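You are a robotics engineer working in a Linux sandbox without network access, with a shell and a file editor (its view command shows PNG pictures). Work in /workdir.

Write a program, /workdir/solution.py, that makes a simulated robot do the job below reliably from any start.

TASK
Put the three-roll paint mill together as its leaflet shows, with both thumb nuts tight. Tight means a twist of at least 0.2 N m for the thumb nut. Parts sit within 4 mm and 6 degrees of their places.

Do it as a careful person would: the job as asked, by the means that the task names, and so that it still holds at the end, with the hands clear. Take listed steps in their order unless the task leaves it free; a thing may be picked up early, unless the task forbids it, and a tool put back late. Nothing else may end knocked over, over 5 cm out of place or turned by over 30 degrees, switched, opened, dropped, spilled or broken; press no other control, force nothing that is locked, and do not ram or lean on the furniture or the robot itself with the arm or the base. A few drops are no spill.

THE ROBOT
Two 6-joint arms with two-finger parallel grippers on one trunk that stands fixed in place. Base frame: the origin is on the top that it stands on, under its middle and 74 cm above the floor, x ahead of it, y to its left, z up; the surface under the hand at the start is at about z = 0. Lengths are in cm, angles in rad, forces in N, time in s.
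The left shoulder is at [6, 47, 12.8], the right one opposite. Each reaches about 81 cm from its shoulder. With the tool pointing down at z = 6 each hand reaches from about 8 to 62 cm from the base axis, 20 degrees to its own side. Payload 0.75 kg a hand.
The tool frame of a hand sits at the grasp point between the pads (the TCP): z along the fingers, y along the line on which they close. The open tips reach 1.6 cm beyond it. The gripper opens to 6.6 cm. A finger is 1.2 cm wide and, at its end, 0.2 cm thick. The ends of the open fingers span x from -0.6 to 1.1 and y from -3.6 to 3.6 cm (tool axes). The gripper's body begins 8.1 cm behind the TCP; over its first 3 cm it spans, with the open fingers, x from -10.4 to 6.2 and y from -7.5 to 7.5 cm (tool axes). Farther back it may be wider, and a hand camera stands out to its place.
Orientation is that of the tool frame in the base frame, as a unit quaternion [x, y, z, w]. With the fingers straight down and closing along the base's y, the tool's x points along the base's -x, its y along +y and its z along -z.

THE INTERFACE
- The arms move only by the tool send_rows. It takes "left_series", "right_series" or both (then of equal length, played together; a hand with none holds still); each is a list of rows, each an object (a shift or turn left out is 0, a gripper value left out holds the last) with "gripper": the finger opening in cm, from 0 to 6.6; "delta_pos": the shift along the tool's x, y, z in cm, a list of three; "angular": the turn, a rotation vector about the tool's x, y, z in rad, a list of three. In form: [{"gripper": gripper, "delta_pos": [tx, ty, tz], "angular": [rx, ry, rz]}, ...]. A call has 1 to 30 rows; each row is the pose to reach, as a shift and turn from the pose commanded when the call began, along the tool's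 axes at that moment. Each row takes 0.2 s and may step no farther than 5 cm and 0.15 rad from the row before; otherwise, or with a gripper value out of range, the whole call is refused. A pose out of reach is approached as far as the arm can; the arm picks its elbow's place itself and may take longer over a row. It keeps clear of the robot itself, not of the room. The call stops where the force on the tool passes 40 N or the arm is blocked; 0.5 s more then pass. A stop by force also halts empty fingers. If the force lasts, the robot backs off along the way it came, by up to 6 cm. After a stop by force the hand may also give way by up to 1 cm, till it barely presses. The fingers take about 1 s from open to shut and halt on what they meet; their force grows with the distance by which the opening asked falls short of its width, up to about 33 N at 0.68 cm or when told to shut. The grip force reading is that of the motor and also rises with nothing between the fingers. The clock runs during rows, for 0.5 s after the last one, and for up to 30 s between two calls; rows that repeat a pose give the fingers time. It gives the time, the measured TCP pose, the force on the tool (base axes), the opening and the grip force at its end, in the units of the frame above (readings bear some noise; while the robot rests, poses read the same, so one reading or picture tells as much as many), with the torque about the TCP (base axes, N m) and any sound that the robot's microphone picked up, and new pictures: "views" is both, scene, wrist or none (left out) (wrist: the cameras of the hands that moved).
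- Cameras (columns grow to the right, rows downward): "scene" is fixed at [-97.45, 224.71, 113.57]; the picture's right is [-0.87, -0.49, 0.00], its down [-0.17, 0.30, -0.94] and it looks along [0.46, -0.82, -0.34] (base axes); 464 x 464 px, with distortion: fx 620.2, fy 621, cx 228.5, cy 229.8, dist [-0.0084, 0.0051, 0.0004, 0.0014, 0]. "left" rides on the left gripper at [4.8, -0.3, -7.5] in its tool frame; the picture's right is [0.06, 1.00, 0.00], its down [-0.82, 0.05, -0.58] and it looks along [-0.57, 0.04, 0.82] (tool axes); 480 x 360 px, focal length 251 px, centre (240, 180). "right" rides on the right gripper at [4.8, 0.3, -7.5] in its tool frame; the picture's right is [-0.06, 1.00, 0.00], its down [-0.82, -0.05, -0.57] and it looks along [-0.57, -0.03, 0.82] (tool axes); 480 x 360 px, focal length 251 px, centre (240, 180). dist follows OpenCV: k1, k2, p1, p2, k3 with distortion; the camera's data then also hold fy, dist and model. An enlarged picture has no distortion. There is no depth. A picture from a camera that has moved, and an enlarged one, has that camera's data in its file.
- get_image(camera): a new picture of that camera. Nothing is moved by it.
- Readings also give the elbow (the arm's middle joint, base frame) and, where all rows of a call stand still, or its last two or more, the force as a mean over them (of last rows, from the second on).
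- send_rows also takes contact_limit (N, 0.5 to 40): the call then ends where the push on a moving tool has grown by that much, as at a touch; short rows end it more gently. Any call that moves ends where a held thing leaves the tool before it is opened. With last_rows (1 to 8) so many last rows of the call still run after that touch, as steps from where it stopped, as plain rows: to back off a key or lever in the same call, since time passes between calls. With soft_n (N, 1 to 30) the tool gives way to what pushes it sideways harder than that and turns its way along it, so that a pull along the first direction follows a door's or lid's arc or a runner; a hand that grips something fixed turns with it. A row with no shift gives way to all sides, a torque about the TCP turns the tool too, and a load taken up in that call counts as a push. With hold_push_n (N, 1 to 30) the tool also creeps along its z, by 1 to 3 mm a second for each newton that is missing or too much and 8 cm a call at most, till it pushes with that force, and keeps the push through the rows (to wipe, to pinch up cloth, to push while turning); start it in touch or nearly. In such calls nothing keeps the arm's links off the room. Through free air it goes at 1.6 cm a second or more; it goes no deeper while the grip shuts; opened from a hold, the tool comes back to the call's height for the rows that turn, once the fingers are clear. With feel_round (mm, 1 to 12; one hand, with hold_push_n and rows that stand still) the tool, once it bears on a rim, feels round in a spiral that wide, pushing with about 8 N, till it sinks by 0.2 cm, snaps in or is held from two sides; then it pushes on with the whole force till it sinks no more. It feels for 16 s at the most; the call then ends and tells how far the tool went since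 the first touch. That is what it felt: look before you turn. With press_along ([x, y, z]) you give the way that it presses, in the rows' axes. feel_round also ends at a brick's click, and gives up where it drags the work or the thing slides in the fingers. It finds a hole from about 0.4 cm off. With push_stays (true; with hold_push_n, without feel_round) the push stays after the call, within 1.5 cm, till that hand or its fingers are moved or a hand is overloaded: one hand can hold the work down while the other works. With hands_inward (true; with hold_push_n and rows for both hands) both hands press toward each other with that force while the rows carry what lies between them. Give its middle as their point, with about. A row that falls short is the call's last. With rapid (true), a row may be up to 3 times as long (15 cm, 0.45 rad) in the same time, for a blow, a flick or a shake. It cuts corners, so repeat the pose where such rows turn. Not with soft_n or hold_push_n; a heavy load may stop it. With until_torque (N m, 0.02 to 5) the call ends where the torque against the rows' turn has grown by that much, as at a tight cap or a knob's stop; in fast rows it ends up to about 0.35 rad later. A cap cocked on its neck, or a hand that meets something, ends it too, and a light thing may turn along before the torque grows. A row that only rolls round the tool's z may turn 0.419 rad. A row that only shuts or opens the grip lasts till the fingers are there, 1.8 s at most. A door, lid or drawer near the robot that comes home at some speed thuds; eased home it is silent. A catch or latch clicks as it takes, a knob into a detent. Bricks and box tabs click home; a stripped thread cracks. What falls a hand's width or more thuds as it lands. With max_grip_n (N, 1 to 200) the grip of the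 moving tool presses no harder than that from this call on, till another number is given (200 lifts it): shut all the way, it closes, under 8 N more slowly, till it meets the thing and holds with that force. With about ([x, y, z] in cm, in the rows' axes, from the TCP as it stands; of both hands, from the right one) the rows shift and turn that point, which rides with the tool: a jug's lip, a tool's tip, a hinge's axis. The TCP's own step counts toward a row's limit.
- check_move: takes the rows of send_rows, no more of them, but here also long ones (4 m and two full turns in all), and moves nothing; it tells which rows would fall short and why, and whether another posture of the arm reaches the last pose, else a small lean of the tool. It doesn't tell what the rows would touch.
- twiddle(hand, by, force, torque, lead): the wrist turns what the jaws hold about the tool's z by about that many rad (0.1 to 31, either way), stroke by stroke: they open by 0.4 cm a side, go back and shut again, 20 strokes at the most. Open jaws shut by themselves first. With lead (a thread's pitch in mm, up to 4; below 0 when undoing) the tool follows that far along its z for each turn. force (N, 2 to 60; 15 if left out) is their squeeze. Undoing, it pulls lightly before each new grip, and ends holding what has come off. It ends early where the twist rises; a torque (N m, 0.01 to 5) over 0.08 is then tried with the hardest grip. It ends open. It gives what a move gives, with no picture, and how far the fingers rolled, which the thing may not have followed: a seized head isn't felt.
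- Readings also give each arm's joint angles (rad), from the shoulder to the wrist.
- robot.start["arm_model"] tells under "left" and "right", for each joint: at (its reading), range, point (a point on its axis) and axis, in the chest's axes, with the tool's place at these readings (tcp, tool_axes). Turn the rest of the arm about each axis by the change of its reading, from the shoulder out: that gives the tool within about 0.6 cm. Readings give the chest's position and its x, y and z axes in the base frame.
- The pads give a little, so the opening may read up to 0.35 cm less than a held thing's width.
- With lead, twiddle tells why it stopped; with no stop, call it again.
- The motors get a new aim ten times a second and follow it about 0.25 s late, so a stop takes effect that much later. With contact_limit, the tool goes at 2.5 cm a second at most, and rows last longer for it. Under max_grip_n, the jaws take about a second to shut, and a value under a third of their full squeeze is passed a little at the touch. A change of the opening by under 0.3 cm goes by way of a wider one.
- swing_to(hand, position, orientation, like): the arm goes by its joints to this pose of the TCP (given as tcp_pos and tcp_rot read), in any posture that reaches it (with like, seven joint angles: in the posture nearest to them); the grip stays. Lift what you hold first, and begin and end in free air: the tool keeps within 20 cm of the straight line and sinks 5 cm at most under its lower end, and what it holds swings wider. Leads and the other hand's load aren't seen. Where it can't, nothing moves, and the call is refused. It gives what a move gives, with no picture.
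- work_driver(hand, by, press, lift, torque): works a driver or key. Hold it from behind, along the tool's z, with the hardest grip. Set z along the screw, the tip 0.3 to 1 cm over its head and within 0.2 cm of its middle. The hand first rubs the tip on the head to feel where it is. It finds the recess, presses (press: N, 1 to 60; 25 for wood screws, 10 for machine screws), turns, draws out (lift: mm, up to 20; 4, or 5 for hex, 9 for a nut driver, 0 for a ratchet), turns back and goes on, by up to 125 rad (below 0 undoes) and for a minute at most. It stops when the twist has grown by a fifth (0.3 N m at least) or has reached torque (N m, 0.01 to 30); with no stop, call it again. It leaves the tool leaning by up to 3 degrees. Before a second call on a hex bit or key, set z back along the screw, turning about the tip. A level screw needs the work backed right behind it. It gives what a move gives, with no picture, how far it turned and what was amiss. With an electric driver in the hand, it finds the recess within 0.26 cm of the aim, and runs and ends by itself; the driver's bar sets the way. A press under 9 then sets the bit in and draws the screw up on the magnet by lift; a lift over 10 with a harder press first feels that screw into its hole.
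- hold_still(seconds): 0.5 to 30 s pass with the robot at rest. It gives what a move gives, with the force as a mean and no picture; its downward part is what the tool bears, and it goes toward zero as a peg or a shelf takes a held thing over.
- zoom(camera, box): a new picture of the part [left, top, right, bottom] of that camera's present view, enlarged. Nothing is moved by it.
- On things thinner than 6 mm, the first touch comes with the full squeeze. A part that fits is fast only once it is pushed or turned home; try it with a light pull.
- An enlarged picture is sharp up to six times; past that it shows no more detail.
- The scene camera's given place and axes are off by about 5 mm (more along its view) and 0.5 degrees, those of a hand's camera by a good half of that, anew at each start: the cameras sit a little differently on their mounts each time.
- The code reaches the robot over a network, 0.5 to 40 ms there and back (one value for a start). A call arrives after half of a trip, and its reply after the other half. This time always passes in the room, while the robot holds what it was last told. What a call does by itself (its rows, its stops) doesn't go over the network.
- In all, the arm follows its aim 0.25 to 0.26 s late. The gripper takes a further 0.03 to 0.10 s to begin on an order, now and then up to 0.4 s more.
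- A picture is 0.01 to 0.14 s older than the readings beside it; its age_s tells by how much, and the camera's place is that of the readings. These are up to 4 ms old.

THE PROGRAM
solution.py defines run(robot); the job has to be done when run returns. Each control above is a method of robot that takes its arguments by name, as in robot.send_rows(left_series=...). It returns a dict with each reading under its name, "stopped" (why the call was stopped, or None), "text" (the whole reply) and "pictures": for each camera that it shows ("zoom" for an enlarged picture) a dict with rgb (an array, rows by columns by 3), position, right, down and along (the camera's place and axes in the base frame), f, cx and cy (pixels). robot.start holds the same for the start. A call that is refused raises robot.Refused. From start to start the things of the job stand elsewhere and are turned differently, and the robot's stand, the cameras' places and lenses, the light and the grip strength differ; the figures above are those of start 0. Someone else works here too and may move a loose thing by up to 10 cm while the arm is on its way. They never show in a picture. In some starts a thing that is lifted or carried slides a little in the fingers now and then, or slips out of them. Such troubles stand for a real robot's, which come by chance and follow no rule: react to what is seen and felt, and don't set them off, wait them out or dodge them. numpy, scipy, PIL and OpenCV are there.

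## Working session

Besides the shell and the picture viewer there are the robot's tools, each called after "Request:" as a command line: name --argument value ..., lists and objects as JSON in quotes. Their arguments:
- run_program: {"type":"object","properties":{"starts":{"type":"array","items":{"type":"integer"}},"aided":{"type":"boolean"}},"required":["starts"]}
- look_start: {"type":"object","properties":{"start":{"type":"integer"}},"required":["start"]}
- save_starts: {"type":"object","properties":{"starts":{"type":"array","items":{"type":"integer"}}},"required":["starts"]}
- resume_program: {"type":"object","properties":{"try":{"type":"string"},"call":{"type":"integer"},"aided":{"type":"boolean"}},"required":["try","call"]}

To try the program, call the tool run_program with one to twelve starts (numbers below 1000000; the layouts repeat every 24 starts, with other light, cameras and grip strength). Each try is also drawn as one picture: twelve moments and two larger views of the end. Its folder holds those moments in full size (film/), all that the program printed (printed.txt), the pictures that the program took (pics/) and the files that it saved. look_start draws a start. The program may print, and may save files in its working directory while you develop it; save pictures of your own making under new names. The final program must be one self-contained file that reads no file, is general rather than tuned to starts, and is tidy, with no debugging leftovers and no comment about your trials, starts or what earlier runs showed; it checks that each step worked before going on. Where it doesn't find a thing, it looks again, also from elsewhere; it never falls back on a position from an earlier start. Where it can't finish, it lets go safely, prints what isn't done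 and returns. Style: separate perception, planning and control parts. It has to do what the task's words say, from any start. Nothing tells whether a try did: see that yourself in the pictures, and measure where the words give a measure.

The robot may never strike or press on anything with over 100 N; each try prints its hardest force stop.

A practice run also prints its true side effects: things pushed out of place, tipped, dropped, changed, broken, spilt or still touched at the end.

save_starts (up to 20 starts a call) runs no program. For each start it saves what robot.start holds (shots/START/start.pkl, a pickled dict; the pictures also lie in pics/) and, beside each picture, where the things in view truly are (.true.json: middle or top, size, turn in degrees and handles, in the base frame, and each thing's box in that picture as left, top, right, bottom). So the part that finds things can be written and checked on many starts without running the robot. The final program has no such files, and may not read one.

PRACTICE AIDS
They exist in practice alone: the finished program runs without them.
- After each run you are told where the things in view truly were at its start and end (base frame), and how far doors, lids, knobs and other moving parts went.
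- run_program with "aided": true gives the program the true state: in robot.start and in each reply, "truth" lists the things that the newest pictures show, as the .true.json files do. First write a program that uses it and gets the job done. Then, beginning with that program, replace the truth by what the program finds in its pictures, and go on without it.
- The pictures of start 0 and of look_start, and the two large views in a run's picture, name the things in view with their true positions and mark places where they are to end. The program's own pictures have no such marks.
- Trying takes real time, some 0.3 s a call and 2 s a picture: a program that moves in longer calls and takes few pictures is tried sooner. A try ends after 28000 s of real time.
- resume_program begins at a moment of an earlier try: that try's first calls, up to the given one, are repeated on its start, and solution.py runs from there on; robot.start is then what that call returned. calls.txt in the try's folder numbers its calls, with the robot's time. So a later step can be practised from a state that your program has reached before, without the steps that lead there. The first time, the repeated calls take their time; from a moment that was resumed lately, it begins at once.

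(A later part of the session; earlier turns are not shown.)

```bash
cd /workdir; cat src/c_parts.py src/f_planning.py
```

```text
DOWN = np.diag([-1.0, 1.0, -1.0])


SLIDES, LIFTS, MOUNTS = range(3)


class Grip:
    """A way to hold a part.

    tool    the tool's pose in the part's axes
    width   what the fingers hold between them
    use     whether it only slides the part, also lifts it, or also mounts it
    spare   how much wider the fingers may be open
    droop   how far the part's far end may sink
    """

    def __init__(self, tool, width, cost=0.0, use=MOUNTS, spare=2.0, droop=0.0):
        self.tool, self.width, self.cost, self.use, self.spare, self.droop = tool, width, cost, use, spare, droop


def pinch(point, closing, approach, depth, width, lean=0.0, cost=0.0, **more):
    """A grip in which the fingertips reach `depth` past a point, and lean about the line on which they close."""
    axes = np.column_stack([np.cross(closing, approach), closing, approach]) @ rot(Y * lean)
    return Grip(pose(point, axes) @ pose((-FINGER_MIDDLE, 0, depth - FINGERTIP)), width, cost + abs(lean), **more)


class Kind:
    """A kind of part.

    seats     its places in the mill, in the order of the leaflet
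    turns     the turns that leave it as it is
    grips     the ways to hold it
    way_in    from where it is pushed to its seat, in the mill's axes
    fall      how far above its seat it may be let go
    detour    the shifts from its seat by which it comes there, if not from straight above
    rests     lists of the turns in which it can lie on the bench, by rank: it can be mounted from
              those of the first list, and be turned from each rank to the one before
    """

    def __init__(self, name, shape, seats, turns, grips, way_in, fall=0.0, detour=(), rests=([pose()],)):
        self.name, self.shape, self.seats, self.turns, self.grips = name, shape, seats, turns, list(grips)
        self.way_in, self.fall, self.detour, self.rests = np.array(way_in, float), fall, detour, rests
        self.points = shape.wire(0.8)
        self.matters = 1 - np.abs(unit(rotvec(turns[1][:3, :3]))) if len(turns) > 2 else np.ones(3)

    def rank(self, place):
        """The rank of the rest that a pose is nearest to."""
        return np.argmax([max((rest @ turn)[2, :3] @ place[2, :3] for rest in rests for turn in self.turns)
                          for rests in self.rests])

    def rest_for(self, grip, rank):
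        """The rest of a rank in which the tool is most upright with this grip."""
        return min((rest @ turn for rest in self.rests[rank] for turn in self.turns),
                   key=lambda rest: slant(rest @ grip.tool))


def slant(tool):
    """How far the tool's axis is from pointing straight down."""
    return np.arccos(np.clip(-tool[2, 2], -1, 1))


def turns_about(axis, degrees):
    return [pose(rotation=rot(axis * angle * DEG)) for angle in degrees]


SIDES, LEANS = (-1, 1), np.array([0, -15, 15, -30, 30]) * DEG


def roll_grips(left_gear, right_gear, balance):
    """A roll is held round its body.  Where the fingers can't get round that, it is lifted by the
    faces of a gear, or slid by a spindle."""
    for turn, side in itertools.product(turns_about(Y, (0, -15, 15, -30, 30)), SIDES):
        across, down, cost = turn[:3, 0] * side, -turn[:3, 2], 1.5 * abs(turn[0, 2])
        for lean in (0, -15, 15, -28, 28, -38, 38):
            yield pinch(Y * balance, across, down, 0.7, 4.0, lean * DEG, cost)
        for end, gear in zip(SIDES, (right_gear, left_gear)):
            for lean in LEANS[:3]:
                yield pinch(Y * end * 2.8, across, down, 0.7, 4.0, lean, cost + 1.0, use=LIFTS)
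            for aside in (0, -1.2, 1.2) if gear else ():
                yield pinch(apply(turn, (aside, end * 7.135, 0)), Y * side, down, 0.4 if aside else -0.7, 0.79, 0.0,
                            cost + 1.5, use=LIFTS if aside or gear[0] > 2 else SLIDES, spare=1.0, droop=2.0)
            for lean in (15, 30):
                yield pinch(Y * end * (7.135 if gear else 5.95), across, down, 0.5, 2 * gear[0] if gear else 1.2,
                            -lean * side * end * DEG, cost, use=SLIDES)


def comb_grips():
    """Across its bar.  On its side it is held from bar to block, or turned up by its middle block."""
    for side, lean in itertools.product(SIDES, LEANS):
        for x in (2.1, -2.05):
            yield pinch((x, 0, 2.25), Y * side, -Z, 0.38, 1.6, lean, 0.5 * (side * x < 0) + 0.6 * (x > 0))
        for x in (-4.1, 0, 4.1):
            yield pinch((x, 0, 2.25), Y * side, -Z, 0.8, 1.6, lean, 0.2 * abs(x), use=LIFTS)
        for flank in SIDES:
            yield pinch((0, 0, 1.3), Z * side, -Y * flank, 0.3, 2.6, lean, use=LIFTS)
    for flank in SIDES:
        for side, angle, y in ((flank, 62, 0.4), (-flank, 54, 0.38)):
            yield pinch((0, flank * y, 0.6), X * side, -rot(-X * flank * angle * DEG)[:, 2], 0, 1.11, use=LIFTS, spare=1.4)


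def nut_grips():
    for turn, side, (lean, depth) in itertools.product(
            turns_about(Z, range(0, 360, 30)), SIDES,
            ((0, 0.7), (20, 0.6), (40, 0.5), (52, 0.45), (90, 0.5), (133, 0.05), (142, 0.05), (180, 0.25))):
        if lean % 180 or side > 0:
            yield pinch((0, 0, 1.0), turn[:3, 1], -turn[:3, :3] @ rot(Y * side * lean * DEG)[:, 2], depth, NUT_WIDTH,
                        use=LIFTS if lean else MOUNTS)


def hopper_grips():
    """Across its top, or else by one wall.  It is turned by an end wall."""
    for side, lean in itertools.product(SIDES, LEANS):
        yield pinch((0, side * 1.5, 3.9), X * side, -Z, 0.8, 4.6, lean)
        for wall in SIDES:
            along, _, up = rot(Y * wall * 0.2).T
            yield pinch((0, wall * 4.23, 3.5), Y * side, -Z, 0.5, 0.24, lean, 1.0)
            yield pinch((wall * 2.08, 0, 3.5), along * side, -up, 0.5, 0.23, lean, 1.0, use=LIFTS, spare=1.4)
            yield pinch((wall * 1.9, 0, 2.0), up * side, -along * wall, 0.7, 4.08, lean, use=LIFTS)
    for side, wall, flank in itertools.product(SIDES, SIDES, SIDES):
        for x, z, angle in ((0.9, 3.6, 40), (0.45, 0.2, 136), (0, 0.3, 180)):
            yield pinch((-flank * x, wall * 4.23, z), Y * side, -rot(Y * flank * angle * DEG)[:, 2], 0.4, 0.24, 0.0, 1.0,
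                        use=LIFTS, spare=1.4)


def chute_grips():
    for side, lean, wall, x in itertools.product(SIDES, LEANS, SIDES, (-3.8, -6, -1.2)):
        yield pinch((x, wall * 4.36, 0.7), Y * side, -Z, 0.5, 0.28, lean, 0.2 * abs(x + 3.8), use=MOUNTS if x == -3.8 else LIFTS)


def crank_grips():
    """Across its hub.  On its side it is turned on to the hub's inner face by its handle."""
    for side in SIDES:
        for lean in LEANS[:3]:
            yield pinch((0, -1.0, 0), X * side, -Z, 0.6, 2.2, lean, 0.5 * (side < 0))
        for angle in (40, 48, 90):
            yield pinch((0, -1.25, 0), X * side, -rot(X * angle * DEG)[:, 2], 0.55, 2.2, 0.0, 0.8,
                        use=MOUNTS if angle < 90 else LIFTS)
        for flank, angle in itertools.product(SIDES, (38, 52, 90)):
            yield pinch((0, -2.0, -4.43), Z * side, rot(Z * flank * angle * DEG)[:, 1], 0.25, 1.54, use=LIFTS, spare=1.4)


def roll_kind(name, left_gear, right_gear, slot, balance):
    return Kind(name, roll_shape(left_gear, right_gear), [pose((slot * PITCH, 0, ROLL_HEIGHT))],
                turns_about(Y, (0, -15, 15, -30, 30)), roll_grips(left_gear, right_gear, balance), (0, 0, 6.2), 1.9)


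TWO_GEAR_ROLL = roll_kind("two-gear roll", (2.72, BLACK), (1.46, BRASS), 0, 0.4)
BRASS_GEAR_ROLL = roll_kind("brass-gear roll", None, (2.72, BRASS), 1, -0.7)
BLACK_GEAR_ROLL = roll_kind("black-gear roll", (1.46, BLACK), None, -1, 0.3)
COMB = Kind("bearing comb", comb_shape(), [pose((0, y, COMB_TOP - 2.6)) for y in (COMB_Y, -COMB_Y)], [pose()],
            comb_grips(), (0, 0, 2.6), 0.5, rests=([pose()], turns_about(X, (90, -90))))
NUT = Kind("thumb nut", nut_shape(), [pose((STUD_X, y, COMB_TOP)) for y in (COMB_Y, -COMB_Y)],
           turns_about(Z, range(0, 360, 30)), nut_grips(), (0, 0, 2.5),
           rests=[turns_about(Y, [angle]) for angle in (0, 90, 180)])
HOPPER = Kind("hopper", hopper_shape(), [pose((PIN_X, 0, COMB_TOP - 1.14))], turns_about(Z, (0, 180)),
              hopper_grips(), (0, 0, 2.0), rests=[turns_about(Y, [angle]) for angle in (0, 78.5, 180)])
CHUTE = Kind("apron chute", chute_shape(), [pose(CHUTE_PIN, rot(-Y * CHUTE_SLOPE))], [pose()], chute_grips(), (0, 0, 3.3))
CRANK = Kind("crank", crank_shape(), [pose(DRIVE)], [pose()], crank_grips(), (0, -2.9, 0),
             detour=[(0, 5, 10), (0, -4.4, 10), (0, -4.4, 0)], rests=(turns_about(X, [-87]), turns_about(Y, (86, -86))))
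ROLLS = [TWO_GEAR_ROLL, BRASS_GEAR_ROLL, BLACK_GEAR_ROLL]
LEAFLET_ORDER = [*ROLLS, COMB, NUT, HOPPER, CHUTE, CRANK]

# What else the arms must keep off: the robot's own mast and arm bases, and the walls of the room's
# corner, which are given in the mill's axes.
TRUNK = Shape([Cylinder(2, 0, 8.5, 4.7, BLACK),
               Polyhedron([(x + dx, y, z) for x, z in ((0, 8), (-16, 60)) for dx in (-2.5, 2.5) for y in (-2.5, 2.5)],
                          BLACK)])
ARM_BASE = Shape([Cylinder(2, -12.8, -11.8, 10.5, BLACK), Cylinder(2, -11.8, 4, 6.8, BLACK),
                  box((-19, 0), (-5.5, 5.5), (-12.8, -4.5), BLACK)])
WALLS = Shape([box((-200, 200), (-100, -60.5), (0, 200), TABLE), box((43, 100), (-200, 200), (0, 200), TABLE)])

# The leaflet leans back from its foot, which runs along y, and stands on a flap.
BOARD = Shape([prism(1, -21, 21, [(0, 0), (13.3, 26.5), (13.6, 26.5), (0.3, 0)], PAPER)])
LEAFLET = Shape([prism(1, -21, 21, [(0, 0), (13.3, 26.5), (19.3, 0)], PAPER)])
CRANK_ON_POST = Shape(CRANK.shape.solids + POST.solids)
# ======================================================================================
# Planning: what stands where, and ways round it
# ======================================================================================


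class Thing:
    """A part: loose at `place`, in the mill at `seat` (in the mill's axes), or in a hand.  Once it has
    been handled, it may lie in any of its rests."""

    def __init__(self, kind, place, handled=False):
        self.kind, self.place, self.seat, self.held, self.handled = kind, place, None, False, handled

    @property
    def centre(self):
        return apply(self.place, self.kind.shape.centre)


class World:
    """What is known of the bench."""

    def __init__(self, calibration):
        self.calibration, self.things = calibration, []
        self.frame_found, self.fixtures, self.clutter, self.tries = False, {}, None, []
        self.robot = [(TRUNK, pose())] + [(ARM_BASE, pose(k.shoulder)) for k in calibration.linkages.values()]

    def place_of(self, thing):
        return thing.place if thing.seat is None else self.calibration.frame() @ thing.seat

    def grounded(self, kind, place):
        """A part's pose, raised if it would be sunk in the bench or in the frame's foot."""
        points = apply(inv(self.calibration.frame()) @ place, kind.points)
        foot = FRAME.solids[0].corners
        over_foot = ((points > foot.min(0) + 0.5) & (points < foot.max(0) - 0.5))[:, :2].all(1)
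        return shifted(place, max(0, (over_foot * foot[:, 2].max() - points[:, 2]).max()) * Z)

    def tried(self, arm, tool):
        """How often an arm has tried to take or put a part with its tool about there."""
        return sum(other is arm and np.less(gap(tool, place), (2.0, 0.3)).all() for other, place in self.tries)

    def loose(self, kind=None):
        return [t for t in self.things if t.seat is None and not t.held and kind in (None, t.kind)]

    def seated_at(self, seat):
        return next((t for t in self.things if t.seat is not None and gap(t.seat, seat)[0] < 0.5), None)

    def scene(self, without=()):
        """The shapes and poses of all known things that are not in a hand."""
        scene = [(t.kind.shape, self.place_of(t)) for t in self.things if not t.held and t not in without]
        fixed = [(FRAME, self.calibration.frame())] * self.frame_found + list(self.fixtures.items())
        return scene + [(shape, place) for shape, place in fixed if shape not in without] + self.robot

    def obstacles(self, without=()):
        """The scene and the walls.  Till the leaflet is found, all of the bench's rear is avoided."""
        rear = [] if LEAFLET in self.fixtures else [(LEAFLET, pose((46, y, 0))) for y in (-21, 21)]
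        return self.scene(without) + rear + [(WALLS, self.calibration.frame())] * self.frame_found


class Room:
    """Tells how much room one arm has, with the other arm at `beside`, or else parked."""

    LINK_RADII = np.array([4.0, 4.0, 4.5, 6.0] + [4.0] * 8)
    FOOT_GUARD = 13.0  # the robot lets no hand come nearer than this to the foot of an arm
    FAR = 4.0

    def __init__(self, world, arm, opening=None, load=None, without=(), beside=None):
        """load is the points of a held part, in the tool's axes."""
        self.linkage, self.clutter = arm.linkage, world.clutter
        self.obstacles = [(shape, inv(place), apply(place, shape.centre)) for shape, place in world.obstacles(without)]
        self.hand = hand_points(round(arm.opening if opening is None else opening, 1))
        self.points = self.hand if load is None else np.vstack([self.hand, load])
        self.feet = np.array([[*one.linkage.shoulder[:2], 2.0] for one in (arm, arm.other)])
        _, _, wrist, tool = chain = arm.other.linkage.chain(arm.other.parking if beside is None else beside)
        self.other = np.vstack([self.link_points(arm.other.linkage, *chain[:3]),
                                apply(tool, HAND_BODY.corners), np.linspace(wrist, tool[:3, 3], 5)])

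    @staticmethod
    def link_points(linkage, corner, elbow, wrist):
        return np.vstack([np.linspace(linkage.shoulder, corner, 7)[3:], np.linspace(elbow, wrist, 8)])

    def __call__(self, joints):
        corner, elbow, wrist, tool = self.linkage.chain(joints)
        links, carried = self.link_points(self.linkage, corner, elbow, wrist), apply(tool, self.points)
        room = min(cdist(carried, links[:4]).min() - self.LINK_RADII[0],
                   cdist(carried[:len(self.hand)], self.feet).min() - self.FOOT_GUARD)
        return min(room, self.around(np.vstack([carried, links]), np.r_[np.zeros(len(carried)), self.LINK_RADII]))

    def of_hand(self, tool):
        return self.around(apply(tool, self.points), np.zeros(len(self.points)))

    def around(self, points, radius):
        """The room round some balls."""
        room = min(self.FAR, points[:, 2].min(), (cdist(points, self.other).min(1) - radius).min() - self.LINK_RADII[0])
        for shape, inward, centre in self.obstacles:
            near = np.flatnonzero(((points - centre) ** 2).sum(1) < (shape.radius + radius + room) ** 2)
            if len(near):
                distance = shape.distance(apply(inward, points[near]), radius[near] + room)
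                room = min(room, (distance - radius[near]).min())
        return room if self.clutter is None else min(room, (self.clutter.distance(points) - radius).min())


JOINT_REACH = np.array([55, 55, 45, 20, 20, 12])


def joint_distance(a, b):
    """About how far a point of the arm moves at most between two joint vectors."""
    return np.linalg.norm((b - a) * JOINT_REACH, axis=-1)


def joint_line(a, b, stride):
    """Joint vectors from a (left out) to b, a stride apart at most."""
    return np.linspace(a, b, 1 + max(1, int(np.ceil(joint_distance(a, b) / stride))))[1:]


def grow_trees(start, goal, allowed, draws):
    """A path of allowed joint vectors, from two trees that grow toward the draws and each other, or None."""
    def grow(tree, aim, most):
        path = min(tree, key=lambda path: joint_distance(path[-1], aim))
        for joints in joint_line(path[-1], aim, 1.5)[:most]:
            if not allowed(joints):
                break
            path = path + [joints]
        tree.append(path)
        return path

    trees = [[start]], [[goal]]
    for turn, draw in enumerate(draws):
        first = grow(trees[turn % 2], draw, 10)
        second = grow(trees[1 - turn % 2], first[-1], None)
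        if joint_distance(first[-1], second[-1]) < 1e-6:
            return second + first[::-1] if turn % 2 else first + second[::-1]
    return None


def plan_route(room, start, goal):
    """Waypoints from start to goal in joint space, with as wide a berth as can be found, or None."""
    ends, random = [(q, room(q) - 0.2) for q in (start, goal)], np.random.default_rng(0)

    def allowed(joints):
        needed = min([margin] + [least + 0.12 * margin * joint_distance(joints, end) for end, least in ends])
        return room(joints) > needed

    def draws(count):
        yield goal
        for scatter in np.linspace(0.15, 0.9, count):
            joints = start + random.uniform(-0.1, 1.1) * (goal - start)
            joints += scatter * random.normal(size=6) * [0.5, 0.5, 0.7, 0.3, 0.7, 0.5]
            if joints[4] > 0 and room.linkage.solve(room.linkage.tool(joints), 0.05) is not None:
                yield joints

    for margin, count in ((2.0, 200), (1.0, 300), (0.4, 600)):
        path, route = grow_trees(start, goal, allowed, draws(count)), [start]
        while path:
            k = next((k for k in range(len(path) - 1, 0, -3) if all(map(allowed, joint_line(route[-1], path[k], 1.5)))), 0)
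            route, path = route + [path[k]], path[k + 1:]
        if len(route) > 1:
            return route[1:]
    return None


SIGHT_LINE = unit([-0.3, 0, 1])


def plan_viewpoint(room, mount, point, distance, spin=0.0, lean=0.0):
    """Joints from which the hand's camera has a point above the fingertips in its picture.

    The tool is to lean outward from the shoulder and spin about its own axis about as much as asked."""
    away = point - room.linkage.shoulder
    outward, choices = np.arctan2(away[1], away[0]), []
    for tilt, toward, turn, scale in itertools.product((0, -0.3, 0.3, 0.55, 0.8), (0, -0.9, 0.9),
                                                       np.arange(-2.4, 2.5, 0.4), (1, 1.25)):
        axes = rot(Z * (outward + toward)) @ rot(-Y * tilt) @ rot(Z * (turn - toward)) @ DOWN
        cost = abs(turn - spin) + 3 * abs(tilt - lean) + abs(toward) + 5 * (scale - 1)
        choices.append((cost, pose(point - axes @ (mount[:3, 3] + scale * distance * SIGHT_LINE), axes)))
    for _, tool in sorted(choices, key=lambda choice: choice[0]):
        joints = room.linkage.solve(tool, 0.1)
        if joints is not None and room(joints) > 3.0:
            return joints
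    return None
```

```bash
cd /workdir; cat src/fa_grasps.py src/g_arm.py
```

```text
# ======================================================================================
# Planning: how to take a part and where to put it
# ======================================================================================

HOVER, RETREAT, RELEASE, SKIM, EASE = 6.0, 3.5, 0.5, 0.5, 14 * DEG


def line_room(room, start, end, count=4):
    """The least room on a straight move; far below zero where it is out of reach."""
    path = [room.linkage.solve(between(start, end, share), 0.06) for share in np.linspace(0, 1, count)]
    return -9.0 if any(joints is None for joints in path) else min(map(room, path))


class Take:
    """How an arm takes a part: the grip, the opening on the way in, and the shifts that lead out."""

    def __init__(self, arm, grip, opening, way_out, cost):
        self.arm, self.grip, self.opening, self.way_out, self.cost = arm, grip, opening, way_out, cost


class Transfer:
    """A take, and where the part goes: to a seat, short of which it is let go if the fingers have
    no room there, or else to a place on the bench."""

    def __init__(self, take, seat=None, short=0.0, place=None):
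        self.take, self.seat, self.short, self.place = take, seat, short, place


def ways_out(world, thing):
    """Ways to lift a part, the simplest first.  One that lies under something is first drawn aside."""
    pegs = [world.fixtures.get(POST), world.calibration.frame() @ CRANK.seats[0]]
    if thing.kind is CRANK and any(peg is not None and gap(thing.place, peg)[0] < 2.5 for peg in pegs):
        off = thing.place[:3, :3] @ CRANK.way_in
        return [[off, off + 5 * Z]]
    sides = [length * rot(Z * (heading(thing.place) + angle))[:, 0]
             for length in (1.5, 3, 4.5) for angle in np.arange(8) * np.pi / 4]
    return ([[height * Z] for height in (5, 8, 11, 14)]
            + [[side + 0.3 * Z, side + height * Z] for side in sides for height in (5, 13)])


def plan_way_out(world, arm, thing, grip):
    tool = thing.place @ grip.tool
    room = Room(world, arm, grip.width, apply(inv(grip.tool), thing.kind.points), [thing])
    least = min(0, line_room(room, tool, tool, 1)) - 0.15
    for clear, way in itertools.product((1.2, 0.4), ways_out(world, thing)):
        poses = [tool] + [shifted(tool, shift) for shift in way]
        if line_room(room, poses[-1], poses[-1], 1) > clear + grip.droop and all(
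                line_room(room, a, b, 2 + int(gap(a, b)[0] / 0.8)) > least for a, b in itertools.pairwise(poses)):
            return way
    return None


def plan_take(world, arm, thing, grip, lifting=True):
    """How an arm can take a part with a grip, or None.  A lack of room adds to the cost."""
    tool = thing.place @ grip.tool
    shut = line_room(Room(world, arm, grip.width, without=[thing]), tool, tool, 1)
    choices = []
    for spare in (spare for spare in (2.0, 1.4, 0.9) if spare <= grip.spare and shut > -0.1):
        opening = min(FULL_OPENING, grip.width + spare)
        least = min(shut, line_room(Room(world, arm, opening, without=[thing]), tool, tool @ pose(-Z * HOVER), 6))
        if least > -0.1:
            choices.append((2 * max(0, 0.5 - least) + 10 * max(0, 0.05 - least) + 0.3 * (2.0 - spare), opening))
        if least >= min(shut, 0.5):
            break
    way_out = choices and (plan_way_out(world, arm, thing, grip) if lifting else [SKIM * Z])
    if not way_out:
        return None
    cost, opening = min(choices)
    return Take(arm, grip, opening, way_out, cost + 0.3 * (len(way_out) - 1) + world.tried(arm, tool))


def plan_put(world, arm, thing, grip, seat):
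    """How far short of a seat the part has to be let go; None if the hand can't put it there."""
    frame, kind = world.calibration.frame(), thing.kind
    tool, way = frame @ seat @ grip.tool, frame[:3, :3] @ kind.way_in
    room = Room(world, arm, grip.width + RELEASE, without=[thing])
    for short in np.arange(0, kind.fall + 0.01, 0.1):
        end = shifted(tool, short * unit(way))
        if line_room(room, end, end, 1) > -0.05:
            least = min(line_room(room, end, shifted(tool, way + 1.5 * Z), 5), line_room(room, end, end @ pose(-Z * RETREAT)))
            return short if least > -0.05 else None
    return None


def plan_transfer(world, arms, thing, seat, limit=np.inf):
    """The cheapest way for one hand to take a part and put it in a seat, or None."""
    kind, choices = thing.kind, []
    for arm, grip in itertools.product(arms, kind.grips):
        take = thing.place @ grip.tool
        if grip.use == MOUNTS and slant(take) < 1.0 and arm.linkage.solve(take, 0.06) is not None:
            for turn in kind.turns:
                put = world.calibration.frame() @ seat @ turn @ grip.tool
                joints = arm.linkage.solve(put, 0.06)
                if joints is not None:
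                    strain = 0.05 * abs(joints[5]) + 2 * max(0, 0.9 - joints[2]) + 0.5 * world.tried(arm, put)
                    choices.append((grip.cost + slant(take) + slant(put) + strain, arm, grip, seat @ turn))
    best, takes = None, {}
    for cost, arm, grip, turned in sorted(choices, key=lambda choice: choice[0]):
        if cost >= limit:
            break
        if (arm, grip) not in takes:
            takes[arm, grip] = plan_take(world, arm, thing, grip)
        take = takes[arm, grip]
        short = plan_put(world, arm, thing, grip, turned) if take and cost + take.cost < limit else None
        if short is not None and cost + take.cost + 0.5 * short < limit:
            best, limit = Transfer(take, turned, short), cost + take.cost + 0.5 * short
    return best


def free_places(world, thing, rest, arms):
    """Poses in which a part can lie on the bench in a rest, the handiest for these arms and roomiest first."""
    frame = world.calibration.frame()
    cells = np.stack(np.meshgrid(np.arange(-4, 72), np.arange(-70, 44), [1.5], indexing="ij"), -1).reshape(76, 114, 3)
    points = cells.reshape(-1, 3)
    free = np.min([points[:, 0] - 2, world.clutter.distance(points) - 1.5]
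                  + [other.distance(apply(inv(place), points), 5) for other, place in world.obstacles([thing])]
                  + [kind.shape.distance(apply(inv(frame @ kind.seats[0]), points + 2 * Z), 5) for kind in (CHUTE, CRANK)],
                  axis=0).reshape(cells.shape[:2])
    spots = cells[12:-12:2, 12:-12:2].reshape(-1, 3) * [1, 1, 0]
    stretch = np.max([np.abs(np.linalg.norm(spots - arm.linkage.shoulder * [1, 1, 0], axis=1) - 36) for arm in arms], axis=0)
    choices = []
    for turn in turns_about(Z, range(0, 360, 30)):
        lying = resting(thing.kind.shape, (turn @ rest)[:3, :3])
        index = np.round(spots[:, None] + apply(lying, thing.kind.points) - cells[0, 0]).astype(int)
        room = free[index[..., 0], index[..., 1]].min(1)
        choices += [(max(stretch[k], 12) - 3 * min(room[k], 4), shifted(lying, spots[k])) for k in np.flatnonzero(room > 1.5)]
    return [place for _, place in sorted(choices, key=lambda choice: choice[0])]


def eased(kind, place, grip):
    """A resting pose, tipped a little if the tool is then more upright.  The part falls back by itself."""
    tool = place @ grip.tool
    tip = rot(unit(np.cross(tool[:3, 2], -Z)) * np.clip(slant(tool) - 0.65, 0, EASE))
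    tipped = pose(place[:3, 3], tip @ place[:3, :3])
    return shifted(tipped, -Z * apply(tipped, kind.shape.corners)[:, 2].min())


def grips_for(kind, rank):
    """The grips with which a part can be put down in a rest of this rank."""
    return [grip for grip in kind.grips if grip.use >= LIFTS and slant(kind.rest_for(grip, rank) @ grip.tool) < 1.1]


def plan_set_down(world, arms, thing, seat, takes, rank):
    """A place on the bench to which one of these takes can bring a part, in a rest of this rank, and
    from which it can be mounted or turned further."""
    kind, before = thing.kind, thing.place
    mounter = min(arms, key=lambda arm: np.linalg.norm(arm.linkage.shoulder - (world.calibration.frame() @ seat)[:3, 3]))
    onward_grips, choices = grips_for(kind, rank - 1) if rank else [], []
    for take in takes[:4]:
        room, count = Room(world, take.arm, take.grip.width + RELEASE, without=[thing]), len(choices)
        for order, place in enumerate(free_places(world, thing, kind.rest_for(take.grip, rank), {take.arm, mounter})[:1500]):
            tool = eased(kind, place, take.grip) @ take.grip.tool
            if len(choices) < count + 10 and slant(tool) < 0.9 and line_room(room, tool, tool @ pose(-Z * HOVER)) > 0:
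                choices.append((take.cost + order / 200 + 0.1 * (len(choices) - count), take, place))
    try:
        for tried, (_, take, thing.place) in enumerate(sorted(choices, key=lambda choice: choice[0])[:25]):
            limit = 1.8 + 0.2 * tried
            if (any(onward.cost < limit for onward in handy_takes(world, arms, thing, onward_grips)) if rank
                    else plan_transfer(world, arms, thing, seat, limit)):
                return Transfer(take, place=eased(kind, thing.place, take.grip))
    finally:
        thing.place = before
    return None


def handy_takes(world, arms, thing, grips, lifting=True):
    """The best few takes of a part with these grips."""
    choices = [(grip.cost + slant(thing.place @ grip.tool), arm, grip) for arm in arms for grip in grips
               if slant(thing.place @ grip.tool) < 1.0 and arm.linkage.solve(thing.place @ grip.tool, 0.06) is not None]
    takes = []
    for cost, arm, grip in sorted(choices, key=lambda choice: choice[0]):
        take = len(takes) < 8 and plan_take(world, arm, thing, grip, lifting)
        if take:
            take.cost += cost
            takes.append(take)
    takes.sort(key=lambda take: take.cost)
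    return [take for take in takes if take.cost < takes[0].cost + 0.8]


def plan_relay(world, arms, thing, seat):
    """How to carry a part to a better place on the bench, turning it up if it has fallen over, or None."""
    for rank in range(thing.kind.rank(thing.place) + 1):
        takes = handy_takes(world, arms, thing, grips_for(thing.kind, rank))
        transfer = takes and plan_set_down(world, arms, thing, seat, takes, rank)
        if transfer:
            return transfer
    return None


def plan_slide(world, arms, thing):
    """How to slide a part a little way, to where it can be lifted, or None."""
    takes, before, middle = handy_takes(world, arms, thing, thing.kind.grips, False), thing.place, pose(thing.centre)
    rooms = [Room(world, take.arm, take.opening, apply(inv(take.grip.tool), thing.kind.points), [thing]) for take in takes]
    best, limit, lifts = None, 4.0, grips_for(thing.kind, thing.kind.rank(before))
    for length, way, yaw in itertools.product((2, 3.5, 5), np.arange(8) * np.pi / 4, LEANS):
        place = shifted(middle @ pose(rotation=rot(Z * yaw)) @ inv(middle) @ before, length * rot(Z * way)[:, 0])
        for take, room in zip(takes, rooms):
            start, end = (shifted(one, 2 * SKIM * Z) @ take.grip.tool for one in (before, place))
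            if line_room(room, start, end, 6) > min(0.2, line_room(room, start, start, 1) - 0.1) \
                    and line_room(room, end, end, 1) > 0.3:
                thing.place = place
                cost = min([onward.cost for onward in handy_takes(world, arms, thing, lifts)], default=np.inf)
                thing.place = before
                if cost + 0.1 * length + abs(yaw) < limit:
                    best, limit = Transfer(take, place=place), cost + 0.1 * length + abs(yaw)
                break
        if limit < 0.1 * length + 1.5:
            break
    return best


def on_frame(world, thing):
    """Whether a loose part lies in the mill's frame, where the rolls would shut it in."""
    return (np.abs(apply(inv(world.calibration.frame()), thing.centre) - FRAME.centre)[:2] < FRAME.half[:2] - 1).all()


def plan_twist(linkage, axis, hold, roll):
    """The joints that have the tool at `hold` in these axes, turned about their z till the wrist has this roll."""
    angle = 0.0
    for _ in range(3):
        joints = linkage.solve(axis @ pose(rotation=rot(Z * angle)) @ hold, roll_free=True)
        if joints is None:
            raise Trouble("the stud is out of the arm's reach")
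        angle += joints[5] - roll
    return joints
# ======================================================================================
# Control: one arm
# ======================================================================================


class Arm:
    """Moves one arm along paths of true joint angles.

    Friction makes each joint trail its command by up to its play, on the side it last moved to;
    that slack is tracked and added to the commands."""

    ROW_SHIFT, ROW_TURN = 4.5, 0.14

    def __init__(self, robot, hand, calibration):
        self.robot, self.hand, self.calibration, self.linkage = robot, hand, calibration, calibration.linkages[hand]
        self.other, self.slack, self.gains = None, np.zeros(6), white_balance([robot.start["pictures"][hand]])
        self.held, self.in_hand, self.width = None, None, 0.0
        self.parking = self.linkage.solve(pose(self.linkage.shoulder + (28, 0, 19), DOWN))
        self.read(robot.start)

    def read(self, reply):
        self.reading = self.linkage.signs * np.delete(reply[self.hand + "_joint angles"], 2)
        self.opening, self.reply = reply[self.hand + "_grip_width"], reply
        self.twist = reply[self.hand + "_wrist_torque"][2]

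    @property
    def joints(self):
        return self.reading + self.calibration.offsets(self.hand)

    @property
    def tool(self):
        return self.linkage.tool(self.joints)

    def holds(self, width):
        """Whether the shut fingers read as they do on something this wide."""
        return max(0.1, width - 0.55) < self.opening < width + 0.35

    def load_points(self):
        return apply(self.in_hand, self.held.kind.points) if self.held else None

    def load_scene(self):
        return [(self.held.kind.shape, self.tool @ self.in_hand)] if self.held else []

    @property
    def play(self):
        """The shoulder's play grows with its load, as the arm reaches out."""
        return np.array([4.5, np.interp(self.joints[1], (-0.3, 0.7), (7.5, 13)), 6, 2.5, 2, 4.5]) * 1e-3

    def send(self, rows, **options):
        """Play some rows.  Returns whether the torque asked for ended them; any other stop is a trouble."""
        self.read(self.robot.send_rows(**{self.hand + "_series": rows}, **options))
        stopped = self.reply["stopped"]
        if stopped:
            self.slack = np.zeros(6)
            if "until_torque" not in options or "torque" not in stopped:
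                raise Trouble(stopped.split(";")[0])
        return bool(stopped)

    def follow(self, path, opening=None, pressing=False, **options):
        """Play a path of joint vectors.  Where the tool may press on something, the lag that it
        leaves is kept in mind, so that the next move takes it back."""
        play, last, aims = self.play, self.joints, []
        slack = self.slack.clip(-play, play)
        for joints in path:
            moving = np.abs(joints - last) > 8e-4
            slack, last = np.where(moving, np.sign(joints - last) * play, slack), np.where(moving, joints, last)
            aims.append(joints - self.calibration.offsets(self.hand) + slack)
        command, steps = self.reading + self.slack, []
        for a, b in itertools.pairwise([command] + aims):
            shift, turn = gap(self.linkage.tool(a), self.linkage.tool(b))
            steps += list(np.linspace(a, b, 2 + int(max(shift / self.ROW_SHIFT, turn / self.ROW_TURN) * 1.05))[1:])
        steps += steps[-1:]
        while steps:
            origin = inv(self.linkage.tool(command))
            rows = [to_step(origin @ self.linkage.tool(joints)) for joints in steps[:20]]
            if self.send([{"delta_pos": row[:3].tolist(), "angular": row[3:].tolist(),
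                           **({} if opening is None else {"gripper": opening})} for row in rows], **options):
                return True
            command, steps = steps[:20][-1], steps[20:]
        self.slack = command - self.reading if pressing else slack
        return False

    def trace(self, poses, **options):
        """Go through some poses, one in each row."""
        path = [self.linkage.solve(tool) for tool in poses]
        if any(joints is None for joints in path):
            raise Trouble("a move leads out of the %s arm's reach" % self.hand)
        return self.follow(path, **options)

    def line(self, target, stride=1.5, **options):
        """Go straight to a pose."""
        start = self.tool
        shift, turn = gap(start, target)
        shares = np.linspace(0, 1, 2 + int(max(shift, 20 * turn) / stride))[1:]
        return self.trace([between(start, target, share) for share in shares], **options)

    def settle(self, target, tolerance, tries=5, **options):
        """Go straight to a pose in free air, and correct what is left."""
        for _ in range(tries):
            self.line(target, **options)
            shift, turn = gap(self.tool, target)
            if shift < tolerance and turn < 0.1 * tolerance:
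                break

    def travel(self, waypoints, stride):
        path = np.vstack([joint_line(a, b, stride) for a, b in itertools.pairwise([self.joints] + waypoints)])
        eased = [(2 * self.joints + path[0]) / 3] + list(path[:-1])
        self.follow(eased + [(eased[-1] + 2 * path[-1]) / 3, path[-1]])

    def grip(self, opening):
        try:
            self.send([{"gripper": opening}] * 3)
        except Trouble:  # a part that has just slipped out stops one call
            self.send([{"gripper": opening}] * 3)

    def look(self, points=None, sight=None, masked=True):
        """A picture, and an enlarged one of the part of it where some points should be."""
        fingers = (finger_shape(round(self.opening, 1)), inv(self.calibration.mount(self.hand))) if masked else None
        if sight is None:
            view = View(self.robot.get_image(camera=self.hand)["pictures"][self.hand], self.gains, fingers)
            sight = Sight(self.hand, self.reading, self.calibration, view)
        if points is not None:
            whole = sight.views[0]
            size = np.array(whole.clear.shape[::-1])
            pixels = whole.project(apply(inv(sight.camera()), points)).clip(0, size)
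            extent = size * np.clip((np.ptp(pixels, axis=0) + 16) / size, 0.2, 0.6).max()
            corner = ((pixels.min(0) + pixels.max(0) - extent) / 2).clip(0, size - extent).astype(int)
            steps = int(extent[0] / 4) * np.array([4, 3])
            picture = self.robot.zoom(camera=self.hand, box=[*corner.tolist(), *(corner + steps).tolist()])
            sight.views.append(View(picture["pictures"]["zoom"], self.gains, fingers))
        return sight

    def balance(self, sights):
        """Set the camera's white balance from some sights, and return them with it applied."""
        views = [sight.views[0] for sight in sights]
        if len(views) > 2:
            self.gains = white_balance([view.picture for view in views])
        return [Sight(self.hand, sight.reading, self.calibration, View(view.picture, self.gains, view.fingers))
                for sight, view in zip(sights, views)]
```

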